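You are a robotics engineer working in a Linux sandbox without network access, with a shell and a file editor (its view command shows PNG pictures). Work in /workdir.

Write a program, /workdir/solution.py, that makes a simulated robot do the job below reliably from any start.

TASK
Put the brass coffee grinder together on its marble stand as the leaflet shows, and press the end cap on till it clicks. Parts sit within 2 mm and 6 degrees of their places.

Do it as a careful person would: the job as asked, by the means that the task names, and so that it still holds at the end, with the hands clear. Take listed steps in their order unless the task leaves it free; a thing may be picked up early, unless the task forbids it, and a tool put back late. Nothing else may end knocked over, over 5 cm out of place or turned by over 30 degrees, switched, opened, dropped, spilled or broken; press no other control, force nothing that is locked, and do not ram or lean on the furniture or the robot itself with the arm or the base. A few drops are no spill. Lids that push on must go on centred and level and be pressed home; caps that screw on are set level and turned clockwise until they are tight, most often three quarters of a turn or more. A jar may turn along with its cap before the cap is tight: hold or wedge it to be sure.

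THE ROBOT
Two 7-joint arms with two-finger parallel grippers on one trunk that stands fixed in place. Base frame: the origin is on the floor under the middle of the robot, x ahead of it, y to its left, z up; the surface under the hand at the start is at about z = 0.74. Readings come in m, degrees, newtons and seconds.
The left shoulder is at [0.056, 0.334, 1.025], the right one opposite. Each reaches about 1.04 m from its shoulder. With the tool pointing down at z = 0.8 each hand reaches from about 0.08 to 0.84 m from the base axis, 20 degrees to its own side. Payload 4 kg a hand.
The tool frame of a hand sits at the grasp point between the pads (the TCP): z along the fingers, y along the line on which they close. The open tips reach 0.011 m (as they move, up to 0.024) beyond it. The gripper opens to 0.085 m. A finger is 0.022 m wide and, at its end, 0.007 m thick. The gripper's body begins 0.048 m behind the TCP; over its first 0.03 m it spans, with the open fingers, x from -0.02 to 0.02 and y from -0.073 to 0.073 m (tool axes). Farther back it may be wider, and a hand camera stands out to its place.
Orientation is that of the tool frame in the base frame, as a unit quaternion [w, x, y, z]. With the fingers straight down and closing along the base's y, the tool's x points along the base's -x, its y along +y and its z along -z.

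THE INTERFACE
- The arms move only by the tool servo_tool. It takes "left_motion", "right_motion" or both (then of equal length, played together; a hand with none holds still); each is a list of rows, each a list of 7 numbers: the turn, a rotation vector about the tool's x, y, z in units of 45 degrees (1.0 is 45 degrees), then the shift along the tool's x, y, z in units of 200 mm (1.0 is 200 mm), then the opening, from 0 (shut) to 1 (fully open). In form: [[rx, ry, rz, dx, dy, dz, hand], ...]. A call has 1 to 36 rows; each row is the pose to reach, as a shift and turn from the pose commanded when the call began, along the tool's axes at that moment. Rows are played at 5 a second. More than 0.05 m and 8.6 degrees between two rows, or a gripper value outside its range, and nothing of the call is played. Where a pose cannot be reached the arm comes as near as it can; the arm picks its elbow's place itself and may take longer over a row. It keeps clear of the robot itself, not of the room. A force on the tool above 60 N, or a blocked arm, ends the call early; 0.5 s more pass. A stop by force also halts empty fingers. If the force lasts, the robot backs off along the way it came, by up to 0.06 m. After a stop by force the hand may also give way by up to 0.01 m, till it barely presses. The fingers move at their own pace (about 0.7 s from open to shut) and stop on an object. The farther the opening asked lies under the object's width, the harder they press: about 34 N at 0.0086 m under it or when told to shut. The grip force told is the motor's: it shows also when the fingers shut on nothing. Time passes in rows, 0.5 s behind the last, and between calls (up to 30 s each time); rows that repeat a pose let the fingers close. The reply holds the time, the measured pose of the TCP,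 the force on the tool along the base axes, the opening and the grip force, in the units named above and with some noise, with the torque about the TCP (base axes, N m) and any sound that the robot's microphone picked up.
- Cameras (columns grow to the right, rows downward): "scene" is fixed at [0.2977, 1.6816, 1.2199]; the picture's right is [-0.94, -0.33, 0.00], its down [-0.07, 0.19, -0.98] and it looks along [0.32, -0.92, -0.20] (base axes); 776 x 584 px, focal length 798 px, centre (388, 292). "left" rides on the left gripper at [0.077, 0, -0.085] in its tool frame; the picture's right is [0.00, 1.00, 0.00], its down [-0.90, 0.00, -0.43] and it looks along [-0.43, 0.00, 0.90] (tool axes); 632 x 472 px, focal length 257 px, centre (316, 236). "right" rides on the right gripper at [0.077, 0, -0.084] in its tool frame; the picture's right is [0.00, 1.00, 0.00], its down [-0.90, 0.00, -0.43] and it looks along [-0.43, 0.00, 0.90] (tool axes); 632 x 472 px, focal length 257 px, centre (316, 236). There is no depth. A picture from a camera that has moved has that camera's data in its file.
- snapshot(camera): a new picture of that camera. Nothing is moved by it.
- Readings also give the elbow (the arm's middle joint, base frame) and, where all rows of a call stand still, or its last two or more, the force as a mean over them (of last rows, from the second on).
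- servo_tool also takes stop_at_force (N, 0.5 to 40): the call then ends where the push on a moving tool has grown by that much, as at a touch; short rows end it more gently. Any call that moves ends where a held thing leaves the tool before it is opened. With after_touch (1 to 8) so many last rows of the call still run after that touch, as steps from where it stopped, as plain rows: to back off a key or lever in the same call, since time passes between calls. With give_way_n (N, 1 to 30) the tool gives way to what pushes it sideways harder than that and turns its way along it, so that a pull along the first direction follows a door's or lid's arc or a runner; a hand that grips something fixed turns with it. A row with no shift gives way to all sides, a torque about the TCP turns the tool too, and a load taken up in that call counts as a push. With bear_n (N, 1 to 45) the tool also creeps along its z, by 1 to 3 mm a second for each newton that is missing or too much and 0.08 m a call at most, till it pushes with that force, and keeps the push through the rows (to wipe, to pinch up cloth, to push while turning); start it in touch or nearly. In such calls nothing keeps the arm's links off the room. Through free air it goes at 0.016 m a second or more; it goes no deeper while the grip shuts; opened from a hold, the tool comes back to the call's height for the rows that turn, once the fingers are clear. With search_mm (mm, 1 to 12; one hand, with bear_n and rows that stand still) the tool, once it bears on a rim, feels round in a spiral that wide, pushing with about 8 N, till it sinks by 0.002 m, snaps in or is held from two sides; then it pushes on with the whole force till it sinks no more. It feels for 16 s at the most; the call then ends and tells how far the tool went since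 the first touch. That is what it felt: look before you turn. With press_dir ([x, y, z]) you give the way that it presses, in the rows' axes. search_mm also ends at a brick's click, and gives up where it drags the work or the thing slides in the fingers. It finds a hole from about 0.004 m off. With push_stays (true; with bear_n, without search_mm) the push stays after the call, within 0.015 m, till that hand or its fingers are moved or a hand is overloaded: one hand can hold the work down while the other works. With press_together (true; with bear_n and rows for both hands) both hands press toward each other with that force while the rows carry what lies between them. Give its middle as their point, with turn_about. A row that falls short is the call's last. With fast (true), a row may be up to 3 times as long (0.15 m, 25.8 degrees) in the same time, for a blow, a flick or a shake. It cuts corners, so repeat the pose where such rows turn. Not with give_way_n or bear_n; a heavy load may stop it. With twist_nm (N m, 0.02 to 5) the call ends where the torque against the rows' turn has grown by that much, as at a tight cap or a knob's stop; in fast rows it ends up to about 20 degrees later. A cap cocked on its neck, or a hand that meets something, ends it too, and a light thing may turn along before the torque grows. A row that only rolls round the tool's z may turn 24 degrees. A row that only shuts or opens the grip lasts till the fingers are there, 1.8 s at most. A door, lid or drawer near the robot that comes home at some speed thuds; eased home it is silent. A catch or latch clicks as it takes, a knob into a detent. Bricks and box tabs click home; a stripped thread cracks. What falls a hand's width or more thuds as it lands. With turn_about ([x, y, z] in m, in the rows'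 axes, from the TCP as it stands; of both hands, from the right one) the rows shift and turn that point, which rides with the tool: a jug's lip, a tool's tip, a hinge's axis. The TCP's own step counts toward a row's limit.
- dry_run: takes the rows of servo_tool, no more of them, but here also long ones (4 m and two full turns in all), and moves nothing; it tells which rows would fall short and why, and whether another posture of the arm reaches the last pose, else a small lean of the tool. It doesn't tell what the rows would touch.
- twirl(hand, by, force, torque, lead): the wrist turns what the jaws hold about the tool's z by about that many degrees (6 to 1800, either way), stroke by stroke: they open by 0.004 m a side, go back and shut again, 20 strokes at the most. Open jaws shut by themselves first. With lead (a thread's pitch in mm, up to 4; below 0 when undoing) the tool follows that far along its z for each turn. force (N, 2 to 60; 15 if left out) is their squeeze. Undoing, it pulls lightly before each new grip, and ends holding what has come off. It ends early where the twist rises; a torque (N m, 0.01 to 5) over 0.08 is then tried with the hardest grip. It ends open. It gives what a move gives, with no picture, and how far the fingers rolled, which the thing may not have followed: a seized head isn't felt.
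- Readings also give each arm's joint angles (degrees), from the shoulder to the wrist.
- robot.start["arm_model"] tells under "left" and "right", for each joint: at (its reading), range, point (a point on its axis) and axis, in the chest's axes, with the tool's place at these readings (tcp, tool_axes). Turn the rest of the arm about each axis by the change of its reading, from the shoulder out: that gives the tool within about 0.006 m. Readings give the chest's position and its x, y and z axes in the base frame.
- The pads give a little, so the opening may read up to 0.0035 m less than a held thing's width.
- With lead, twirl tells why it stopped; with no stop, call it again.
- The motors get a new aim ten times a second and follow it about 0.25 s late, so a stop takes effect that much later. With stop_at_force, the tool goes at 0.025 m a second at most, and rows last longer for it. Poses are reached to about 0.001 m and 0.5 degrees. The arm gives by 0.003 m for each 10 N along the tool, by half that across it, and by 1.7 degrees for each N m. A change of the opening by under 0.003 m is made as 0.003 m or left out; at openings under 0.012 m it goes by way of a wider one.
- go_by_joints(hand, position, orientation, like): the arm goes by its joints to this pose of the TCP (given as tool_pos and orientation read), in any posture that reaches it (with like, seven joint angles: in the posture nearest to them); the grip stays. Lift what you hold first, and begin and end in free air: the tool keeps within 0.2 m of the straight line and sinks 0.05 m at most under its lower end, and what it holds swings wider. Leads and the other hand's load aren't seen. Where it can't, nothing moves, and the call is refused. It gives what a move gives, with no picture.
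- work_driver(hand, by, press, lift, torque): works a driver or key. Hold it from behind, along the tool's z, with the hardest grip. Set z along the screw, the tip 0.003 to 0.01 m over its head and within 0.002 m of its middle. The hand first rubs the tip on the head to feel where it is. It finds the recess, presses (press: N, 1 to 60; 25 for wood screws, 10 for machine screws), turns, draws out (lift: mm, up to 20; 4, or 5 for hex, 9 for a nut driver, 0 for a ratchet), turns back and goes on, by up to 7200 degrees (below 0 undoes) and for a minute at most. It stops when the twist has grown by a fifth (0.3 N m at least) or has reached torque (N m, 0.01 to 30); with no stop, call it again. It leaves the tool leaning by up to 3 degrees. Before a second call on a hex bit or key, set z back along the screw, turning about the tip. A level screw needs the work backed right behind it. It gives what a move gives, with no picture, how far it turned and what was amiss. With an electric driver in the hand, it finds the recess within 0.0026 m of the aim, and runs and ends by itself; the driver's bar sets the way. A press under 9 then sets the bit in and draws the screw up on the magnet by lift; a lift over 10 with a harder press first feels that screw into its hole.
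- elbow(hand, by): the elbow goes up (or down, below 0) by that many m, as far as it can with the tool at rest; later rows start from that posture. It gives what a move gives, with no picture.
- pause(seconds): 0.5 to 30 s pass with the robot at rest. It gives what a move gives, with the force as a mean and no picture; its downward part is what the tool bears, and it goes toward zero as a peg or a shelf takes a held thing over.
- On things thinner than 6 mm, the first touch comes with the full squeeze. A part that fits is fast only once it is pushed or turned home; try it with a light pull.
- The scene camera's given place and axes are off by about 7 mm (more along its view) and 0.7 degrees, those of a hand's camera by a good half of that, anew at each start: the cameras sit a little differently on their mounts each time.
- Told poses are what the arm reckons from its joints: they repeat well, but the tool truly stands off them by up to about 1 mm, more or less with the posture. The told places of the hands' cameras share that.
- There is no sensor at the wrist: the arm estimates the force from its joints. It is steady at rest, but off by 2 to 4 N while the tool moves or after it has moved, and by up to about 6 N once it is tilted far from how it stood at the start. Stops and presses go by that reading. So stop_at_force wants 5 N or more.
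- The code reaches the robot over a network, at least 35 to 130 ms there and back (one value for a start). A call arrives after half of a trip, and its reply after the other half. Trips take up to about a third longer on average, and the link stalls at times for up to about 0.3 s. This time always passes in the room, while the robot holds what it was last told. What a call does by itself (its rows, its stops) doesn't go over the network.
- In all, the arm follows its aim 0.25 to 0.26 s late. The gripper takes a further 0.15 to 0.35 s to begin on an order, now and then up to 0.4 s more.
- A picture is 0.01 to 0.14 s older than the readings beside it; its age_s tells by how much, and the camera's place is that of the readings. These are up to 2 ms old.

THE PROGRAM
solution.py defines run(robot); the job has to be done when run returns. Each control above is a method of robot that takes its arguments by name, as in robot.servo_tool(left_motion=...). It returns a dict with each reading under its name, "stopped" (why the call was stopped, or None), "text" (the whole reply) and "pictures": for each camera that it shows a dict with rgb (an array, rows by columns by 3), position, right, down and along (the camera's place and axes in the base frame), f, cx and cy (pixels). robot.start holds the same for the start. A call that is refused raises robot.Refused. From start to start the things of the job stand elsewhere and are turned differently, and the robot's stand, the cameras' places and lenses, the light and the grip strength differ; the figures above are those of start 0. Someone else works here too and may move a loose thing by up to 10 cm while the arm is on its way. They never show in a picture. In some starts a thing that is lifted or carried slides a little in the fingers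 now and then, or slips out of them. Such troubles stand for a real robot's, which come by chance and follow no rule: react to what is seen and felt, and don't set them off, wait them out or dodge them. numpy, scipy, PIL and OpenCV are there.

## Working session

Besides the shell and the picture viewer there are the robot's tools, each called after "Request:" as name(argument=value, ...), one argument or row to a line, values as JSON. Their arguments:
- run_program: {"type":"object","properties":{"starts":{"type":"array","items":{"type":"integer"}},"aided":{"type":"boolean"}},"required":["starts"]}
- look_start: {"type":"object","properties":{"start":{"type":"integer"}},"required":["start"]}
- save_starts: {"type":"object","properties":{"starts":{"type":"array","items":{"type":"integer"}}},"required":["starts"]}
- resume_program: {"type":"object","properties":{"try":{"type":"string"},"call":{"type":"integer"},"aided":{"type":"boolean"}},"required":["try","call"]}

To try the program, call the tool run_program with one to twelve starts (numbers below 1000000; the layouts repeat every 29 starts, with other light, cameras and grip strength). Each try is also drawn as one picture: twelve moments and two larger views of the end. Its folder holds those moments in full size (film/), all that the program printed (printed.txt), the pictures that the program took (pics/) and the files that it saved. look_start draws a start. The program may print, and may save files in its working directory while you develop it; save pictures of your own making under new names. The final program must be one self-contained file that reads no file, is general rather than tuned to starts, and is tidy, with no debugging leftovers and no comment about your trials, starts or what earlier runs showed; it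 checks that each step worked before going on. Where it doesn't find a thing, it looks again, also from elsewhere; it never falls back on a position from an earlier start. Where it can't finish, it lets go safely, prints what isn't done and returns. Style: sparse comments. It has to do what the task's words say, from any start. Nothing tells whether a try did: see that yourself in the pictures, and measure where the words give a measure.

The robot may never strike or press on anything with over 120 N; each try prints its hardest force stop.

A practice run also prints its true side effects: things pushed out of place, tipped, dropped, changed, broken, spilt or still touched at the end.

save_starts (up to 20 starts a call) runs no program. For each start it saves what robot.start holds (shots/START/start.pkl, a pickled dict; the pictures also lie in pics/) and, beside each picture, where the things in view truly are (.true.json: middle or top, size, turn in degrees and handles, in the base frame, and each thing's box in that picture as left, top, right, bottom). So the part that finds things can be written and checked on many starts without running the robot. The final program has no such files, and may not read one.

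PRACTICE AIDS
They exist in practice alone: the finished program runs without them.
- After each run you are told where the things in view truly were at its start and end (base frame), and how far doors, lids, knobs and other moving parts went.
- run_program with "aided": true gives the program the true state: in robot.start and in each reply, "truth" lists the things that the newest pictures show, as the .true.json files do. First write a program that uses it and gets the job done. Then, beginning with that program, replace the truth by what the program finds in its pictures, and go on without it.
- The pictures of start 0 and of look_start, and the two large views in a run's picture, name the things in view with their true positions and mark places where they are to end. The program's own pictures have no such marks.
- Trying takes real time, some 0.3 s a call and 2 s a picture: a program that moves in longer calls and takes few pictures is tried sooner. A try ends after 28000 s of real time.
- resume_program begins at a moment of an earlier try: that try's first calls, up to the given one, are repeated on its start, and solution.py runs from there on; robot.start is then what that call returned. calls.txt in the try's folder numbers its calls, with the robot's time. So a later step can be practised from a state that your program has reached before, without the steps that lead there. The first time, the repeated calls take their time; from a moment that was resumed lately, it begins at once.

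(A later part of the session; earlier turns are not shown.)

```bash
cd /workdir && cat src/g_rig.py src/c_shapes.py
```

```text
class Rig:
    """Both arms, and what is known of the things they move among."""

    def __init__(self, robot):
        self.robot = robot
        self.arms = [Arm(robot.start, name) for name in ("left", "right")]
        self.things, self.last_seen, self.placed, self.dropped, self.tried = {}, {}, [], set(), []
        self.clutter, self.parking, self.clicked = np.zeros((0, 3)), False, False

    def note(self, *a):
        pass

    def remember(self, shape, pose):
        """Notes where a thing is; what is assembled goes along with the stand."""
        for part in self.placed if shape is STAND else []:
            self.things[part] = self.things[part] + (pose.p - self.last_seen[STAND])
        self.things[shape], self.last_seen[shape] = pose, pose.p

    def forget(self, shape):
        self.things.pop(shape, None)

    def other(self, arm):
        return self.arms[arm is self.arms[0]]

    def call(self, control, **arguments):
        try:
            reply = getattr(self.robot, control)(**arguments)
        except self.robot.Refused as refusal:
            raise Trouble(f"{control} was refused: {refusal}")
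        for arm in self.arms:
            arm.read(reply)
        self.clicked |= any(sound in str(reply.get("heard")) for sound in ("click", "snap"))
        return reply

    def check_hold(self, arm):
        if arm.held and arm.width < arm.held.width - 0.005:
            step, arm.held = arm.held, None
            self.last_seen[step.part] = arm.tool.p
            self.dropped.add(step.part)
            raise Trouble(f"the {step.part.name} slipped out of the fingers")

    def finish(self, arm, reply):
        """Ends a move through free air, which nothing should have stopped."""
        if reply["stopped"]:
            self.call("pause", seconds=1.0)
        self.check_hold(arm)
        if reply["stopped"]:
            raise Trouble(f"the {arm.name} arm was stopped: {reply['stopped']}")

    def servo(self, arm, rows, **options):
        motion, other = {arm.name + "_motion": rows}, self.other(arm)
        if np.any(np.array(rows)[:, :6]) and not self.apart(arm, arm.q, other.q, 0.3) and not self.parking:
            text = self.robot.dry_run(**motion)["text"]
            if "other arm" in text:
                self.note(text)
                self.park(other)
        reply = self.call("servo_tool", **motion, **options)
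        if any("out of reach" in key for key in reply):
            self.check_hold(arm)
            raise Trouble(f"the {arm.name} arm fell short")
        return reply

    def move(self, arm, *path, step=0.03):
        path = list(path)
        while len(arm.rows(path, step, 1)) > 36:
            self.move(arm, path.pop(0) if len(path) > 1 else arm.tool.blend(path[0], 0.5), step=step)
        self.finish(arm, self.servo(arm, arm.rows(path, step, 1)))

    def feel(self, arm, goal, force=6, step=0.003):
        """Goes straight to the goal or to a touch; returns the way that was left."""
        step = max(step, np.linalg.norm(goal.p - arm.tool.p) / 33)
        reply = self.servo(arm, arm.rows([goal], step, 1), stop_at_force=force)
        if reply["stopped"]:
            self.call("pause", seconds=0.6)
        self.check_hold(arm)
        return np.linalg.norm(goal.p - arm.tool.p)

    def grip(self, arm, opening):
        arm.opening = min(opening, FULL_OPEN)
        self.servo(arm, [[0.0] * 6 + [arm.opening / FULL_OPEN]] * 3)

    def look(self, arm):
        picture = self.robot.snapshot(camera=arm.name)["pictures"][arm.name]
        return View(picture, arm.tool @ arm.mount, [(a.tool, a.width) for a in self.arms])

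    def ground(self, points):
        """The height of the table or the board under the points."""
        if BOARD not in self.things:
            return np.full(np.shape(points)[:-1], TABLE + BOARD.height)
        inside = np.abs(self.things[BOARD].to_local(points)[..., :2]) < BOARD.boxes[1][0, :2]
        return TABLE + BOARD.height * inside.all(-1)

    def floor(self, points):
        """The same, with the stand's top."""
        if STAND not in self.things:
            return self.ground(points)
        stand = self.things[STAND]
        out = np.linalg.norm(points[..., :2] - stand.p[:2], axis=-1)
        return np.where((out > 0.025) & (out < STAND.radius), stand.p[2] + STAND.height, self.ground(points))

    def obstacles(self, *but):
        hulls = [pose.to_world(shape.hull) for shape, pose in self.things.items() if shape not in but]
        return np.vstack(hulls + [self.clutter])

    def occluders(self, *but):
        return [(shape, pose) for shape, pose in self.things.items() if shape not in but + (BOARD,)]

    def gap(self, tool, width, points, load=None, far=0.03):
        """How near a hand, or its load, comes to the points or to the surface below."""
        centres, halves = hand_boxes(width)
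        halves[4:] += 3 * MM
        bodies = [(tool, centres, halves)] + ([(tool @ load[1], *load[0].boxes)] if load else [])
        least = far
        for pose, centres, halves in bodies:
            corners = pose.to_world(centres[:, None] + halves[:, None] * CORNERS)
            least = min(least, box_gap(pose.to_local(points), centres, halves, far),
                        (corners[..., 2] - self.floor(corners)).min() + 3 * MM)
        return least

    def hand_points(self, tool, width):
        return tool.to_world(np.vstack([box_edges(*box, 0.01) for box in zip(*hand_boxes(width))]))

    def apart(self, arm, q, other_q, margin=0.18):
        """Whether the forearms and wrists keep clear of each other."""
        mine, theirs = arm.links(q).reshape(-1, 1, 3), self.other(arm).links(other_q).reshape(-1, 3)
        return np.linalg.norm(mine - theirs, axis=2).min() > margin

    def make_room(self, arm, *tools):
        """Takes the other hand away if it is near any of these poses."""
        other = self.other(arm)
        points = self.hand_points(other.tool, other.width)
        width = arm.width if arm.held else arm.opening
        if not self.parking and any(box_gap(tool.to_local(points), *hand_boxes(width)) < 0.015 for tool in tools):
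            self.park(other)

    def route(self, arm, goal, posture, mind_other=True):
        """A clear way to the goal: straight out, across by the joints through some postures, straight in."""
        other, points = self.other(arm), self.obstacles()
        if mind_other:
            points = np.vstack([points, self.hand_points(other.tool, other.width)])
        load = (arm.held.part, arm.in_hand) if arm.held else None
        width = arm.width if arm.held else max(arm.width, arm.opening)

        def gap(tool):
            return self.gap(tool, width, points, load)

        def exits(tool, q):
            """Poses that a straight line reaches: its length, the pose, its posture and its gap."""
            inward, margin = unit(flat(arm.chain.shoulder - tool.p)), min(0.012, gap(tool) - 3 * MM)
            out = [(0, tool, q, gap(tool))]
            for k, way in enumerate((EZ, EZ + 0.6 * inward, EZ + 1.5 * inward - tool.axis, -tool.axis)):
                last = q
                for length in np.arange(1, 9) * 0.035:
                    end = tool + length * unit(way)
                    postures = arm.chain.follow(last, [end])
                    if not postures or min(gap(end), gap(end + -0.017 * unit(way))) < margin:
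                        break
                    last = postures[0]
                    out.append((length + 0.02 * k, end, last, gap(end)))
            return sorted(out, key=lambda option: option[0])

        def clear(a, b):
            sweep = np.linspace(a[2], b[2], int(np.abs(b[2] - a[2]) @ [4, 3, 3, 3, 2, 2, 1] / 8) + 3)
            p, R, _, _ = arm.chain.forward(sweep)
            margins = np.min([end[3] - 4 * MM + 0.2 * np.linalg.norm(p - end[1].p, axis=1) for end in (a, b)], 0)
            return ((not mind_other or self.apart(arm, sweep, other.q, 0.14)) and p[:, 0].min() > 0.25
                    and all(gap(Pose(p[k], R[k])) > min(0.025, margins[k]) for k in np.argsort(p[:, 2])))

        starts, ends = exits(arm.tool, arm.q), exits(goal, posture)
        pairs = sorted(itertools.product(starts, ends), key=lambda pair: pair[0][0] + pair[1][0])
        for a, b in pairs[:40] + pairs[40:400:6]:
            if clear(a, b):
                return a[1], [b[2]]
        for elbow in (75, 95):
            q = np.r_[(arm.q[0] + posture[0]) / 2, 15, -25, elbow, (arm.q[4:] + posture[4:]) / 2]
            via = 0, Pose(*[value[0] for value in arm.chain.forward(q[None])[:2]]), q, 0.03
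            a, b = (next((end for end in side if clear(end, via)), None) for side in (starts, ends))
            if a and b:
                return a[1], [q, b[2]]
        return None

    def travel(self, arm, goal, posture=None):
        """Takes a hand through free air to the goal, clearing the other one away if need be."""
        if posture is None:
            (posture,), (cost,) = arm.solve([goal])
            if np.isinf(cost):
                raise Trouble(f"the {arm.name} arm cannot reach there")
        self.make_room(arm, goal)
        free = self.parking or self.apart(arm, posture, self.other(arm).q, 0.17)
        route = self.route(arm, goal, posture) if free else None
        if route is None and not self.parking:
            self.park(self.other(arm))
            route = self.route(arm, goal, posture)
        if route is None:
            raise Trouble(f"the {arm.name} arm has no clear way")
        start, postures = route
        if np.linalg.norm(start.p - arm.tool.p) > 2 * MM or (not arm.held and abs(arm.width - arm.opening) > 0.004):
            self.move(arm, start, step=0.04)
        for q in postures:
            self.swing_to(arm, q)
        if np.linalg.norm(goal.p - arm.tool.p) > 2 * MM or angle(goal.axis, arm.tool.axis) > 1:
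            self.move(arm, goal, step=0.04)

    def swing_to(self, arm, posture):
        """Goes by the joints, in stages where the tool would stray far from a straight line."""
        sweep = np.linspace(arm.q, posture, 2 * int(np.abs(posture - arm.q).max() / 30) + 3)
        p, R, _, _ = arm.chain.forward(sweep)
        if np.abs(posture - arm.q).max() < 5:
            return self.move(arm, Pose(p[-1], R[-1]))
        astray = np.linalg.norm(p - np.linspace(p[0], p[-1], len(p)), axis=1).max()
        if astray > 0.15 or p[:, 2].min() < min(p[0, 2], p[-1, 2]) - 0.035:
            self.swing_to(arm, sweep[len(sweep) // 2])
            return self.swing_to(arm, posture)
        x, y, z, w = Rotation.from_matrix(R[-1]).as_quat().tolist()
        try:
            reply = self.call("go_by_joints", hand=arm.name, position=p[-1].tolist(), orientation=[w, x, y, z],
                              like=posture.tolist())
        except Trouble:
            self.move(arm, *[Pose(*pose) for pose in zip(p[1:], R[1:])])
        else:
            self.finish(arm, reply)

    def park(self, arm):
        self.parking = True
        try:
            self.travel(arm, Pose([0.42, 0.42 * arm.side, 1.06], leaning(-80 * arm.side, 0)))
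        finally:
            self.parking = False

    def vantages(self, arm, target, distances, slants):
        """Tool poses whose camera sees the target, at (elevation, lean) slants, with postures and costs."""
        tools, costs = [], []
        for k, distance in enumerate(distances):
            for (n, (elevation, lean)), heading in itertools.product(enumerate(slants), HEADINGS):
                R = leaning(heading, lean)
                eye = target - distance * (spin(EZ, heading) @ spin(EY, elevation) @ EX)
                tools.append(Pose(eye - R @ arm.mount.p, R))
                costs.append(0.4 * k + 0.2 * n)
        postures, strain = arm.solve(tools)
        return tools, postures, strain + costs

    def view_from(self, arm, target, distances, slants, across=None, busy=()):
        """Brings a camera to see the target, if asked across a direction and clear of the other hand's work."""
        tools, postures, costs = self.vantages(arm, target, distances, slants)
        if across is not None:
            costs = costs + [3 * (unit(flat(target - t.to_world(arm.mount.p))) @ across) ** 2 for t in tools]
        points = np.vstack([self.obstacles()] + [self.hand_points(tool, width) for tool, width, _ in busy])
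        for k in np.argsort(costs)[:np.isfinite(costs).sum()]:
            if (self.gap(tools[k], FULL_OPEN, points) > 0.02
                    and (not busy or self.apart(arm, postures[k], [q for *_, q in busy]))
                    and self.route(arm, tools[k], postures[k], mind_other=False)):
                arm.opening = FULL_OPEN
                self.travel(arm, tools[k], postures[k])
                return True
        return False
# Shapes, given in mm

class Lathe:
    """A solid of revolution; its (radius, height) profile runs anticlockwise."""
    CELL = 0.2 * MM

    def __init__(self, profile, painted=(), at=(0, 0, 0)):
        self.profile, self.at = np.array(profile, float) * MM, np.array(at, float) * MM
        self.painted = np.array(painted, float).reshape(-1, 2) * MM
        self.sides = np.roll(self.profile, -1, 0) - self.profile
        self.faces = unit(self.sides)[:, ::-1] * [1, -1]
        radius, (low, high) = self.profile[:, 0].max(), (self.profile[:, 1].min(), self.profile[:, 1].max())
        self.centre = self.at + [0, 0, (low + high) / 2]
        self.half = np.array([radius, radius, (high - low) / 2])
        self.section = np.zeros((int(high / self.CELL) + 4, int(radius / self.CELL) + 3), np.uint8)
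        cv2.fillPoly(self.section, [np.round(self.profile / self.CELL + [0, 1]).astype(np.int32)], 1)
        self.section = cv2.erode(self.section, np.ones((3, 3)))

    def contains(self, points):
        d = (points - self.at) / self.CELL
        row = np.clip(d[..., 2] + 1.5, 0, self.section.shape[0] - 1).astype(int)
        column = np.minimum(np.hypot(d[..., 0], d[..., 1]) + 0.5, self.section.shape[1] - 1).astype(int)
        return self.section[row, column] > 0

    def outline(self, eye, spacing):
        """Points, tangents and weights of the rims and flanks that may show from the eye."""
        eye = eye - self.at
        reach, azimuth = np.hypot(*eye[:2]) + 1e-9, np.arctan2(eye[1], eye[0])
        rims = [(v, self.faces[i - 1], self.faces[i]) for i, v in enumerate(self.profile) if v[0] > 0]
        rims += [(v, EX[:2], EX[:2]) for v in self.painted]
        out = []
        for (r, z), a, b in rims:
            phi = np.linspace(0, 2 * np.pi, 2 * int(np.pi * r / spacing + 5), endpoint=False)
            ahead, above = reach * np.cos(phi) - r, eye[2] - z
            front_a, front_b = a[0] * ahead + a[1] * above > 0, b[0] * ahead + b[1] * above > 0
            crease = 0.6 if a @ b > 0.999 else 0.5 * np.sqrt(min(1, 1 - a @ b))
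            weight = np.where(front_a & front_b, crease, 1.0 * (front_a != front_b))
            c, s = np.cos(phi + azimuth), np.sin(phi + azimuth)
            out.append(np.c_[r * c, r * s, z + 0 * c, -s, c, 0 * c, weight])
        for (r, z), side, face in zip(self.profile, self.sides, self.faces):
            count = int(np.hypot(*side) / spacing + 0.5)
            cosine = (r - face[1] * (eye[2] - z) / face[0]) / reach if abs(face[0]) > 0.05 else 2
            if count and abs(cosine) < 1 and r + side[0] / 2 > 0:
                t = (np.arange(count)[:, None] + 0.5) / count
                for phi in azimuth + np.arccos(cosine) * np.array([-1, 1]):
                    plane = np.array([[np.cos(phi), np.sin(phi), 0], EZ])
                    out.append(np.c_[([r, z] + t * side) @ plane, np.tile(unit(side) @ plane, (count, 1)), 1 + 0 * t])
        out = np.vstack(out)
        out[:, :3] += self.at
        return out

    def hull(self, spacing):
        """Points on the outer faces and rims."""
        out = []
        for start, side, face in zip(self.profile, self.sides, self.faces):
            steps = np.linspace(0, 1, int(np.hypot(*side) / spacing + 2))[:, None]
            for r, z in start + steps * side if face[0] > -0.01 else []:
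                phi = np.linspace(0, 2 * np.pi, int(2 * np.pi * r / spacing + 4), endpoint=False)
                out.append(np.c_[r * np.cos(phi), r * np.sin(phi), z + 0 * phi])
        return np.unique(np.vstack(out).round(6), axis=0) + self.at


class Block:
    def __init__(self, low, high):
        low, high = np.array(low, float) * MM, np.array(high, float) * MM
        self.centre, self.half = (low + high) / 2, np.abs(high - low) / 2

    def contains(self, points):
        return (np.abs(points - self.centre) < self.half - 0.2 * MM).all(-1)

    def outline(self, eye, spacing):
        out = []
        for k, sa, sb in itertools.product(range(3), (-1, 1), (-1, 1)):
            along, a, b = np.eye(3)[k], np.eye(3)[k - 1] * sa, np.eye(3)[k - 2] * sb
            middle = self.centre + (a + b) * self.half
            fronts = int((eye - middle) @ a > 0) + int((eye - middle) @ b > 0)
            count = max(1, int(2 * self.half[k] / spacing))
            t = (2 * np.arange(count)[:, None] + 1) / count - 1
            out.append(np.c_[middle + t * along * self.half, np.tile(along, (count, 1)), (0, 1, 0.5)[fronts] + 0 * t])
        return np.vstack(out)

    def hull(self, spacing):
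        return box_edges(self.centre, self.half, spacing)


def box_edges(centre, half, spacing):
    """Points along the edges of a box."""
    out = []
    for k in range(3):
        spans = [np.linspace(-1, 1, int(2 * half[k] / spacing + 2)) if i == k else (-1, 1) for i in range(3)]
        out.append(np.array(list(itertools.product(*spans))))
    return centre + half * np.vstack(out)


def box_gap(points, centres, halves, far=0.05):
    """The least distance between points and boxes, negative inside, and no more than far."""
    low, high = (centres - halves).min(0) - far, (centres + halves).max(0) + far
    d = np.abs(points[((points > low) & (points < high)).all(1), None] - centres) - halves
    depth = d.max(2)
    d = d[depth < min(far, max(0, depth.min(initial=far)) * 1.8 + 1e-9)]
    return (np.linalg.norm(np.maximum(d, 0), axis=1) + np.minimum(d.max(1), 0)).min(initial=far)


def box_span(origin, directions, centre, half):
    """Where rays enter and leave a box, in lengths of their directions."""
    inverse = 1 / np.where(np.abs(directions) < 1e-9, 1e-9, directions)
    a, b = (centre - half - origin) * inverse, (centre + half - origin) * inverse
    return np.minimum(a, b).max(-1), np.maximum(a, b).min(-1)


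class Shape:
    """A part in its own frame: z up its axis, the origin at its foot.

    paint: the mix of colours it shows; tip: another mix for its last solid;
    mark: a mix that is stronger at one height on its wall than at another.
    """

    def __init__(self, name, *solids, paint=None, tip=None, mark=None):
        self.name, self.solids, self.mark = name, solids, mark
        self.radius = solids[0].half[0]
        self.height = max(s.centre[2] + s.half[2] for s in solids)
        self.hull = np.vstack([s.hull(4 * MM) for s in solids])
        self.middle = (self.hull.min(0) + self.hull.max(0)).round(3) / 2
        self.reach = np.linalg.norm(self.hull - self.middle, axis=1).max()
        self.boxes = np.array([s.centre for s in solids]), np.array([s.half for s in solids])
        pieces = [h[ConvexHull(h).vertices] for h in (s.hull(7 * MM) for s in solids)]
        self.patches = [(paint, pieces[:-1]), (tip, pieces[-1:])] if tip else [(paint, pieces)]

    def hides(self, points, eye):
        hidden = np.zeros(len(points), bool)
        rays = unit(eye - points)
        for solid in self.solids:
            enter, leave = box_span(points, rays, solid.centre, solid.half)
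            enter = np.maximum(enter, 0.4 * MM)
            met = np.flatnonzero((leave > enter) & ~hidden)
            if len(met):
                t = enter[met, None] + (leave - enter)[met, None] * np.linspace(0, 1, 40) ** 1.5
                hidden[met] = solid.contains(points[met, None] + t[..., None] * rays[met, None]).any(1)
        return hidden

    def outline(self, eye, spacing):
        out = np.vstack([s.outline(eye, spacing) for s in self.solids])
        out = out[out[:, 6] > 0.1]
        return out[~self.hides(out[:, :3], eye)]
```

```bash
cd /workdir && cat src/a_geom.py src/b_view.py src/e_fit.py src/f_arm.py
```

```text
"""Assembles the brass coffee grinder on its marble stand.

Each hand camera is calibrated on its own fingers. Parts are found by colour and measured by
fitting their outlines; one hand sets a part while both cameras compare it with its seat.
"""
import contextlib
import copy
import functools
import itertools

import cv2
import numpy as np
from scipy.spatial import ConvexHull, cKDTree
from scipy.spatial.transform import Rotation

MM = 0.001
EX, EY, EZ = np.eye(3)
CORNERS = np.array(list(itertools.product((-1, 1), repeat=3)))
HEADINGS = np.arange(-180, 180, 15)
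TOOL_DOWN = np.diag([-1.0, 1.0, -1.0])


class Trouble(Exception):
    """A step did not work."""


class StandMoved(Trouble):
    """The stand is not where it was last seen."""


def unit(v):
    return v / (np.linalg.norm(v, axis=-1, keepdims=True) + 1e-12)


def turn(rotvec):
    return Rotation.from_rotvec(rotvec).as_matrix()


def rotvec(R):
    return Rotation.from_matrix(R).as_rotvec()


def spin(axis, degrees):
    return turn(np.multiply.outer(np.radians(degrees), axis))


def angle(a, b):
    return float(np.degrees(np.arccos(np.clip(unit(a) @ unit(b), -1, 1))))


def swing(a, b):
    """The shortest turn that takes direction a to direction b."""
    axis = np.cross(a, b)
    return spin(unit(axis) if np.linalg.norm(axis) > 1e-9 else EX, angle(a, b))


def bearing(v):
    return float(np.degrees(np.arctan2(v[1], v[0])))


def wrap(degrees, period=360):
    return (degrees + period / 2) % period - period / 2


def ramp(x, low, high):
    return np.clip((x - low) / (high - low), 0, 1)


def flat(v):
    return v * [1, 1, 0]


def toward(heading):
    return spin(EZ, heading) @ EX


def leaning(heading, lean):
    """Tool axes with the fingers leaning out toward the heading, the camera behind them."""
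    return spin(EZ, heading) @ spin(EY, -lean) @ TOOL_DOWN


class Pose:
    def __init__(self, p=(0, 0, 0), R=np.eye(3)):
        self.p, self.R = np.array(p, float), np.array(R, float)

    def __matmul__(self, other):
        return Pose(self.to_world(other.p), self.R @ other.R)

    def __add__(self, shift):
        return Pose(self.p + shift, self.R)

    def inverse(self):
        return Pose(-self.p @ self.R, self.R.T)

    def to_world(self, points):
        return points @ self.R.T + self.p

    def to_local(self, points):
        return (points - self.p) @ self.R

    def blend(self, other, t):
        return Pose(self.p + t * (other.p - self.p), self.R @ turn(t * rotvec(self.R.T @ other.R)))

    @property
    def axis(self):
        return self.R[:, 2]

    @property
    def tilt(self):
        return angle(self.axis, EZ)


# Pictures and outline fitting

class View:
    """A picture with its camera's pose and whatever of the hands hides things in it."""

    def __init__(self, picture, camera, hands=()):
        self.rgb = np.ascontiguousarray(picture["rgb"][..., :3])
        self.f = picture["f"]
        self.centre = np.array([picture["cx"], picture["cy"]]) - 0.5
        self.camera, self.hands = camera, list(hands)
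        self.smooth = cv2.GaussianBlur(self.rgb.astype(np.float32), (0, 0), 0.6)
        self.fields, self.painted = {0: self.edge_field()}, {}

    def shifted(self, shift):
        """The view with its camera, and the hand that bears it, moved."""
        view = copy.copy(self)
        view.camera = self.camera + shift
        view.hands = [(tool + shift * self.rides_on(tool), width) for tool, width in self.hands]
        view.__dict__.pop("hand_range", None)
        return view

    def rides_on(self, tool):
        return np.linalg.norm(tool.to_local(self.camera.p) - MOUNT.p) < 0.03

    def edge_field(self):
        """Edge direction as a doubled angle, of length one on a clear edge."""
        mix = np.array([[0.35, 0.4, 0.25], [1.2, -1.2, 0], [0.4, 0.6, -1.0]], np.float32)
        level = cv2.GaussianBlur(self.smooth, (0, 0), 4) + 12
        gx = cv2.Scharr(self.smooth, -1, 1, 0, scale=1 / 32) / level @ mix.T
        gy = cv2.Scharr(self.smooth, -1, 0, 1, scale=1 / 32) / level @ mix.T
        xx, yy, xy = (gx * gx).sum(2), (gy * gy).sum(2), (gx * gy).sum(2)
        nearby = cv2.GaussianBlur(cv2.dilate(xx + yy, np.ones((3, 3))), (0, 0), 1.0)
        return np.dstack([xx - yy, 2 * xy]) / (nearby + 0.04 ** 2)[..., None]

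    def field(self, blur):
        if blur not in self.fields:
            self.fields[blur] = cv2.GaussianBlur(self.fields[0], (0, 0), blur)
        return self.fields[blur]

    def pixel_rays(self):
        rows, columns = np.indices(self.rgb.shape[:2])
        return self.rays(np.dstack([columns, rows]))

    def hand_range(self):
        """For each pixel, how far away a hand blocks the view."""
        ranges = np.full(self.rgb.shape[:2], 9.0, np.float32)
        for tool, width in self.hands:
            eye, (centres, halves) = tool.to_local(self.camera.p), hand_boxes(width)
            own = self.rides_on(tool)
            for centre, half in list(zip(centres, halves + (0.3 if own else 0.7) * MM))[:12 if own else None]:
                corners = tool.to_world(centre + half * CORNERS)
                if self.camera.to_local(corners)[:, 2].max() > 0:
                    uv = np.clip(self.project(corners), 0, 1000).astype(int)
                    window = np.s_[uv[:, 1].min():uv[:, 1].max() + 2, uv[:, 0].min():uv[:, 0].max() + 2]
                    enter, leave = box_span(eye, self.pixel_rays[window] @ tool.R, centre, half)
                    ranges[window] = np.minimum(ranges[window], np.where((enter < leave) & (leave > 0), enter, 9))
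        return ranges

    def paints(self):
        """How much each pixel looks like each material, taking the table as the neutral colour."""
        r, g, b = np.moveaxis(np.log(self.smooth + 6), 2, 0)
        colour = np.dstack([r - g, g - b, (r + g + b) / 3])
        ground = self.on_level(self.project(self.camera.p + self.pixel_rays[::6, ::6]), TABLE)
        table = (np.abs(ground[..., :2] - [0.62, 0]) < [0.27, 0.6]).all(-1) & (self.hand_range[::6, ::6] > 1)
        colour -= np.median(colour[::6, ::6][table | (table.sum() < 50)], 0)
        red, yellow, light = np.moveaxis(colour, 2, 0)
        vivid, hue = ramp(np.hypot(red, yellow), 0.15, 0.4), np.degrees(np.arctan2(yellow, red))

        def hued(middle, spread):
            return vivid * np.exp(-(wrap(hue - middle) / spread) ** 4)

        warm, grey = hued(40, 75), ramp(-red - yellow, -0.05, 0.35) * ramp(-red - yellow, 0.9, 0.6)
        dark = ramp(-light, -0.3, 1.5) * (1 - warm)
        return {"gold": hued(85, 32), "copper": hued(30, 24), "red": hued(-12, 22), "dark": dark,
                "blue": hued(-115, 40) * ramp(-red - yellow, 0.5, 0.8), "vivid": vivid * (1 - hued(-125, 30)),
                "light": light, "grey": grey, "white": grey * ramp(light, -0.9, -0.3)}

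    def paint(self, mix):
        """A mix of paints and a weight that is zero on the hands, premultiplied."""
        key = tuple(mix.items())
        if key not in self.painted:
            free = (self.hand_range > 1).astype(np.float32)
            mixed = sum(share * self.paints[name] for name, share in key)
            self.painted[key] = np.dstack([mixed * free, free]).astype(np.float32)
        return self.painted[key]

    def project(self, points):
        d = self.camera.to_local(points)
        return d[..., :2] / np.maximum(d[..., 2:], 1e-3) * self.f + self.centre

    def rays(self, uv):
        d = (np.asarray(uv, float) - self.centre) / self.f
        return unit(np.concatenate([d, np.ones_like(d[..., :1])], -1) @ self.camera.R.T)

    def on_level(self, uv, z):
        d = self.rays(uv)
        return self.camera.p + d * ((z - self.camera.p[2]) / np.minimum(d[..., 2:], -1e-3))

    def frames(self, uv, margin=3):
        return ((uv > margin) & (uv < np.array(self.rgb.shape[1::-1]) - margin)).all(-1)

    def edge_strength(self, uv, normals, blur=0):
        e = sample(self.field(blur), uv)
        nx, ny = normals[..., 0], normals[..., 1]
        return e[..., 0] * (nx * nx - ny * ny) + e[..., 1] * (2 * nx * ny)

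    def nearest_edges(self, uv, normals, reach):
        """For each point, the offset along its normal to a like edge, and that edge's strength."""
        steps = np.arange(-reach - 0.5, reach + 0.75, 0.5)
        s = self.edge_strength(uv[:, None] + steps[:, None] * normals[:, None], normals[:, None])
        mid = s[:, 1:-1]
        peaks = np.where((mid >= s[:, :-2]) & (mid >= s[:, 2:]), mid, 0)
        k = (peaks * np.exp(-(steps[1:-1] / reach) ** 2)).argmax(1)
        i = np.arange(len(uv))
        before, after = s[i, k], s[i, k + 2]
        vertex = 0.25 * (before - after) / np.minimum(before + after - 2 * mid[i, k], -1e-6)
        return steps[k + 1] + np.clip(vertex, -0.25, 0.25), np.clip(peaks[i, k], 0, 1)


def sample(image, uv):
    grid = np.ascontiguousarray(uv.reshape(len(uv) if uv.ndim > 2 else 1, -1, 2), np.float32)
    return cv2.remap(image, grid, None, cv2.INTER_LINEAR).reshape(uv.shape[:-1] + image.shape[2:])


def normals_of(uv, uv_ahead):
    return unit(uv_ahead - uv)[..., ::-1] * [1, -1]


def robust_step(J, offsets, weights, scale, pull):
    """One least-squares step in units of the prior's spread; pull is the way back to the prior."""
    step = np.zeros(J.shape[1])
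    for k in (2.0, 1.4, 1.0):
        w = weights / (1 + ((offsets - J @ step) / (k * scale)) ** 2)
        w = w / (4 * scale) ** 2
        H = (J.T * w) @ J + np.eye(len(step))
        step = np.linalg.solve(H, (J.T * w) @ offsets + pull)
    return step


def calibrate(views):
    """The camera's true place on its hand, from pictures of the open fingers."""
    t = np.linspace(0, 1, 10)[:, None]
    edges = np.vstack([FINGER_EDGES, FINGER_EDGES * [1, -1, 1]])
    points = np.vstack([a + t * (b - a) for a, b in edges])
    ahead = points + np.repeat(unit(edges[:, 1] - edges[:, 0]), len(t), 0) * 1e-4
    spread = np.r_[4 * MM * np.ones(3), np.radians([0.3, 0.3, 0.3])]

    def mount(x):
        return MOUNT @ Pose(MOUNT.R.T @ (x * spread)[:3], turn((x * spread)[3:]))

    def project(x, p):
        d = mount(x).to_local(p)
        return d[..., :2] / d[..., 2:] * views[0].f + views[0].centre

    x = np.zeros(6)
    shifts = np.array(list(itertools.product(*[np.arange(-12, 12.1, 1.25)] * 2, range(-14, 15, 2)))) * MM
    normals = normals_of(project(x, points), project(x, ahead))
    uv = project(x, points[::2] - shifts[:, None])
    x[:3] = shifts[sum(v.edge_strength(uv, normals[::2], 2).mean(1) for v in views).argmax()] / spread[:3]
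    for reach in (5, 3, 2, 2, 1.5, 1.5):
        uv = project(x, points)
        normals = normals_of(uv, project(x, ahead))
        J = np.stack([((project(x + 1e-3 * e, points) - uv) * normals).sum(1) * 1e3 for e in np.eye(6)], 1)
        offsets, strength = np.hstack([v.nearest_edges(uv, normals, reach) for v in views])
        weights = strength * np.tile(views[0].frames(uv), len(views))
        x = x + robust_step(np.tile(J, (len(views), 1)), offsets, weights, reach / 5, -x)
    return mount(x)


def in_sight(view, points, others=()):
    """Which points lie in the picture with no hand or other thing before them."""
    uv = view.project(points)
    seen = view.frames(uv) & (view.camera.to_local(points)[:, 2] > 0.02)
    u, v = np.rint(uv[seen]).astype(int).T
    seen[seen] = np.linalg.norm(points[seen] - view.camera.p, axis=1) < view.hand_range[v, u]
    for shape, pose in others:
        seen[seen] = ~shape.hides(pose.to_local(points[seen]), pose.to_local(view.camera.p))
    return seen


def visible_outline(view, shape, pose, others=(), spacing=1.5):
    """World points, picture normals and weights of a part's outline."""
    eye = pose.to_local(view.camera.p)
    out = shape.outline(eye, spacing * np.linalg.norm(eye - shape.middle) / view.f)
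    points, tangents = pose.to_world(out[:, :3]), out[:, 3:6] @ pose.R.T
    seen = in_sight(view, points, [other for other in others if other[0] is not shape])
    points, tangents = points[seen], tangents[seen]
    uv, ahead = view.project(points), view.project(points + 1e-4 * tangents)
    length = np.linalg.norm(ahead - uv, axis=1) * np.linalg.norm(points - view.camera.p, axis=1) / (1e-4 * view.f)
    return points, normals_of(uv, ahead), out[seen, 6] * np.minimum(length, 1)


def freedom(shift, tilt, yaw=0.0, axes=np.eye(3)):
    """The motions a fit may use, one spread each: shifts (mm) and turns (degrees) along the axes."""
    spreads = np.r_[np.ones(3) * shift * MM, np.radians(np.r_[np.ones(2) * tilt, yaw])]
    return (np.kron(np.eye(2), axes.T) * spreads[:, None])[spreads > 0]


def moved(pose, twist, pivot):
    R = turn(twist[3:])
    return Pose(pivot + R @ (pose.p - pivot) + twist[:3], R @ pose.R)


def support(views, shape, pose, others=()):
    """The share of the outline that lies on edges, for each view that shows enough of it."""
    shares = []
    for view in views:
        points, normals, weights = visible_outline(view, shape, pose, others)
        if weights.sum() > 8:
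            offsets, strength = view.nearest_edges(view.project(points), normals, 1.5)
            shares.append(np.average(strength * np.exp(-(offsets / 1.2) ** 2), weights=weights))
    return shares


def fit(views, shape, pose, free, others=(), reaches=(4, 3, 2, 1.5), pivot=None, prior=None):
    """Pulls a part's outline onto the edges in the views; returns its pose."""
    pivot, prior = shape.middle if pivot is None else pivot, prior or pose
    off = np.r_[pose.to_world(pivot) - prior.to_world(pivot), rotvec(pose.R @ prior.R.T)]
    x = np.linalg.lstsq(free.T, off, rcond=None)[0]
    for reach in reaches:
        centre, rows = pose.to_world(pivot), []
        for view in views:
            points, normals, weights = visible_outline(view, shape, pose, others)
            if len(points):
                uv = view.project(points)
                motion = free[:, None, :3] + np.cross(free[:, None, 3:], points - centre)
                J = ((view.project(points + 1e-3 * motion) - uv) * normals).sum(-1).T * 1e3
                offsets, strength = view.nearest_edges(uv, normals, reach)
                rows.append(np.c_[J, offsets, weights * strength])
        if not rows:
            break
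        rows = np.vstack(rows)
        step = robust_step(rows[:, :-2], rows[:, -2], rows[:, -1], reach / 3, -x)
        x, pose = x + step, moved(pose, step @ free, centre)
    return pose


def slide(views, items, shifts, others=(), blur=1.0):
    """How well the outlines of the (shape, pose) items meet edges at each of the shifts."""
    total, weight = np.zeros(len(shifts)), 1e-6
    for view, (shape, pose) in itertools.product(views, items):
        points, normals, weights = visible_outline(view, shape, pose, others, 2.5)
        if len(points):
            total += view.edge_strength(view.project(points + shifts[:, None]), normals, blur) @ weights
            weight += weights.sum()
    return total / weight


def sweep(views, points, tangents, shifts, blur):
    """Like slide, for a figure that looks the same from anywhere and shifts of any length."""
    points, total, weight = points + shifts[..., None, :], 0, 3
    for view in views:
        uv = view.project(points)
        seen = sample(view.hand_range, uv) > 8
        normals = normals_of(uv, view.project(points + tangents * MM))
        total, weight = total + (view.edge_strength(uv, normals, blur) * seen).sum(-1), weight + seen.sum(-1)
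    return total / weight


def contrast(views, shape, pose, shifts):
    """How much more of the part's colours lies within its silhouette than around it, at each shift."""
    total, weight, middle = np.zeros(len(shifts)), 0.1, pose.to_world(shape.middle)
    for view, (mix, pieces) in itertools.product(views, shape.patches):
        pieces = [view.project(pose.to_world(piece)) for piece in pieces]
        low, high = np.vstack(pieces).min(0), np.vstack(pieces).max(0)
        if (high - low).max() > 600:
            continue
        cell = min(np.sqrt((high - low).prod()) / 16, 2.5)
        mask = np.zeros(((high - low)[::-1] / cell + 10).astype(int), np.uint8)
        for piece in pieces:
            cv2.fillConvexPoly(mask, cv2.convexHull(np.rint((piece - low) / cell + 4).astype(np.int32)), 1)
        offsets = low - 4 * cell + view.project(middle + shifts)[:, None] - view.project(middle)
        means, shares = [], []
        for region in (mask, cv2.dilate(mask, np.ones((7, 7))) - mask):
            uv = np.argwhere(region)[:, ::-1] * cell
            paint, free = sample(view.paint(mix), offsets + uv[::len(uv) // 150 + 1]).mean(1).T
            means, shares = means + [paint / (free + 1e-3)], shares + [free]
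        share = ramp(np.minimum(*shares), 0.3, 1) * (0.3 / np.linalg.norm(middle - view.camera.p)) ** 2
        total, weight = total + share * (means[0] - means[1]), weight + share / len(shape.patches)
    return total / weight


def marking(views, shape, pose):
    """Above zero where the part's wall shows its mark the right way up."""
    if not shape.mark:
        return 0
    (mix, *heights), around, total, weight = shape.mark, toward(np.arange(0, 360, 4)), 0, 1
    rings = pose.to_world(np.array([around * shape.radius + height * MM * EZ for height in heights]))
    for view in views:
        facing = ramp((unit(view.camera.p - rings[0]) * (around @ pose.R.T)).sum(1), 0.2, 0.6)
        facing *= in_sight(view, rings[0]) & in_sight(view, rings[1])
        strong, weak = sample(view.paint(mix), view.project(rings))[..., 0]
        total, weight = total + facing @ (strong - weak), weight + facing.sum()
    return total / weight


def likeness(views, shape, pose, others=()):
    """How much the pictures show the part at this pose, by edges and colours; near one at best."""
    shares = support(views, shape, pose, others)
    colours = contrast(views, shape, pose, np.zeros((1, 3)))[0]
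    hidden = 1 - max(in_sight(view, pose.to_world(shape.hull[::5])).mean() for view in views)
    return (np.sum(shares) / (len(shares) + 0.1) + 0.7 * np.clip(colours, -1 + (shape is SPINDLE), 0.8)
            + marking(views, shape, pose) - 0.4 * max(0, hidden - 0.3))


def grid(half, step, axes=np.eye(3)):
    """Shifts within half (mm, for each axis) at the given step (mm)."""
    spans = [np.arange(-int(h / step), int(h / step) + 1) * step for h in half]
    return np.array(list(itertools.product(*spans))) * MM @ axes.T


# The arms

class Chain:
    """An arm's kinematics, for many postures at once."""

    def __init__(self, start, name):
        model, chest = start["arm_model"][name], Pose(start["chest position"], np.transpose(start["chest axes"]))
        self.zero, self.limits = np.array(model["at"]), np.array(model["range"])
        self.points, self.axes = chest.to_world(np.array(model["point"])), unit(np.array(model["axis"])) @ chest.R.T
        self.tool = chest @ Pose(model["tcp"], np.transpose(model["tool_axes"]))
        self.shoulder = self.points[1]

    def forward(self, q):
        """Tool places and axes, and each joint's point and axis."""
        R, shift, points, axes = np.tile(np.eye(3), (len(q), 1, 1)), 0, [], []
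        for point, axis, change in zip(self.points, self.axes, (q - self.zero).T):
            points.append(R @ point + shift)
            axes.append(R @ axis)
            R = R @ spin(axis, change)
            shift = points[-1] - R @ point
        return R @ self.tool.p + shift, R @ self.tool.R, np.stack(points, 1), np.stack(axes, 1)

    def refine(self, p, R, q, rounds=25):
        """Postures near q that reach the poses with the third joint kept, and whether they do."""
        q, free = np.array(q, float), [0, 1, 3, 4, 5, 6]
        misses, active = np.ones(len(q)), np.arange(len(q))
        for _ in range(rounds):
            at, axes_at, points, axes = self.forward(q[active])
            error = np.c_[p[active] - at, 0.3 * rotvec(R[active] @ axes_at.transpose(0, 2, 1))]
            misses[active] = np.linalg.norm(error, axis=1)
            go_on = misses[active] > 0.3 * MM
            J = np.concatenate([np.cross(axes, at[:, None] - points), 0.3 * axes], 2)[go_on][:, free]
            active = active[go_on]
            if not len(active):
                break
            step = np.linalg.solve(J @ J.transpose(0, 2, 1) + 2e-4 * np.eye(6), J @ error[go_on, :, None])[..., 0]
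            q[np.ix_(active, free)] += np.degrees(step / np.maximum(1, np.abs(step).max(1, keepdims=True) / 0.6))
        return q, misses < MM

    def strain(self, q):
        """A cost that grows near joint limits and singular postures."""
        room = np.minimum(q - self.limits[:, 0], self.limits[:, 1] - q)
        room[:, 5] = np.minimum(room[:, 5], np.abs(q[:, 5]) - 3)
        room[:, 3] -= 6
        return np.where(room.min(1) > 5, (np.maximum(0, 30 - room) ** 2).sum(1) / 400, np.inf)

    def solve(self, poses, side, now):
        """For each pose the easiest posture to get to from now, and its cost."""
        swivels = np.array([-25, -55, 5])
        p = np.repeat([pose.p for pose in poses], len(swivels), 0)
        R = np.repeat([pose.R for pose in poses], len(swivels), 0)
        out = p - 0.31 * R[:, :, 2] - self.shoulder
        radial = side * np.degrees(np.arctan2(out[:, 1], out[:, 0]))
        heading = side * np.degrees(np.arctan2(-R[:, 0, 1], R[:, 1, 1]))
        q = np.tile([0.0, 35, 0, 80, 0, 60, 0], (len(p), 1))
        q[:, 2] = np.tile(swivels, len(poses))
        q[:, 0], q[:, 6] = -radial - 0.5 * q[:, 2], wrap(180 + radial - heading)
        q, reached = self.refine(p, R, q)
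        flipped = wrap(q[:, 5]) < 0
        q[flipped, 4:] = q[flipped, 4:] * [1, -1, 1] + [180, 0, 180]
        if flipped.any():
            q[flipped], reached[flipped] = self.refine(p[flipped], R[flipped], q[flipped], 8)
        q = wrap(q)
        cost = self.strain(q) + np.abs(q[:, 2] - swivels[0]) / 80 + np.abs(q - now).max(1) / 150
        cost += np.maximum(0, np.abs(q[:, 4]) - 70) / 60 + (q[:, 6] > 60)
        cost = np.where(reached & (q[:, 1] > -30), cost, np.inf).reshape(len(poses), -1)
        best = cost.argmin(1) + len(swivels) * np.arange(len(poses))
        return q[best], cost.min(1)

    def follow(self, q, poses):
        """The postures that carry on from q through the poses, or None."""
        path = [q]
        for pose in poses:
            q, reached = self.refine(pose.p[None], pose.R[None], path[-1][None])
            if not reached[0] or np.isinf(self.strain(q)[0]) or np.abs(q[0] - path[-1]).max() > 70:
                return None
            path.append(q[0])
        return path[1:]


class Arm:
    def __init__(self, start, name):
        self.name, self.side = name, 1 if name == "left" else -1
        self.chain, self.mount = Chain(start, name), MOUNT
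        self.opening, self.middle = FULL_OPEN, 0.0
        self.held, self.in_hand = None, None
        self.read(start)

    def read(self, reply):
        w, x, y, z = reply[self.name + "_orientation"]
        self.tool = Pose(reply[self.name + "_tool_pos"], Rotation.from_quat([x, y, z, w]).as_matrix())
        self.q = np.array(reply[self.name + "_joint angles"], float)
        self.width = reply[self.name + "_grip_width"]
        self.force = np.array(reply[self.name + "_contact_force"], float)

    def solve(self, poses):
        """Postures and costs; reaching over to the other arm's side of the work costs more."""
        postures, costs = self.chain.solve(poses, self.side, self.q)
        back = np.array([pose.to_world(np.array([0.04, 0, -0.2]))[1] for pose in poses])
        return postures, costs + np.maximum(0, 0.03 - self.side * (back - self.middle)) / 0.06

    def rows(self, path, step, hold):
        """Servo rows along straight lines through the poses."""
        rows, last, back = [], self.tool, self.tool.inverse()
        for pose in path:
            turned = np.degrees(np.linalg.norm(rotvec(last.R.T @ pose.R)))
            count = int(max(np.linalg.norm(pose.p - last.p) / step, turned / 7.5)) + 1
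            for k in range(1, count + 1):
                local = back @ last.blend(pose, k / count)
                rows.append([*np.degrees(rotvec(local.R)) / 45, *local.p / 0.2, self.opening / FULL_OPEN])
            last = pose
        return np.array(rows + rows[-1:] * hold).tolist()

    def links(self, q):
        """Points along the middle of the forearm and wrist."""
        joints = self.chain.forward(np.atleast_2d(q))[2]
        t = np.linspace(0, 1, 5)[:, None, None]
        return np.vstack([joints[:, 3] + t * (joints[:, 5] - joints[:, 3]),
                          joints[:, 5] + t * (joints[:, 6] - joints[:, 5])]).transpose(1, 0, 2)
```

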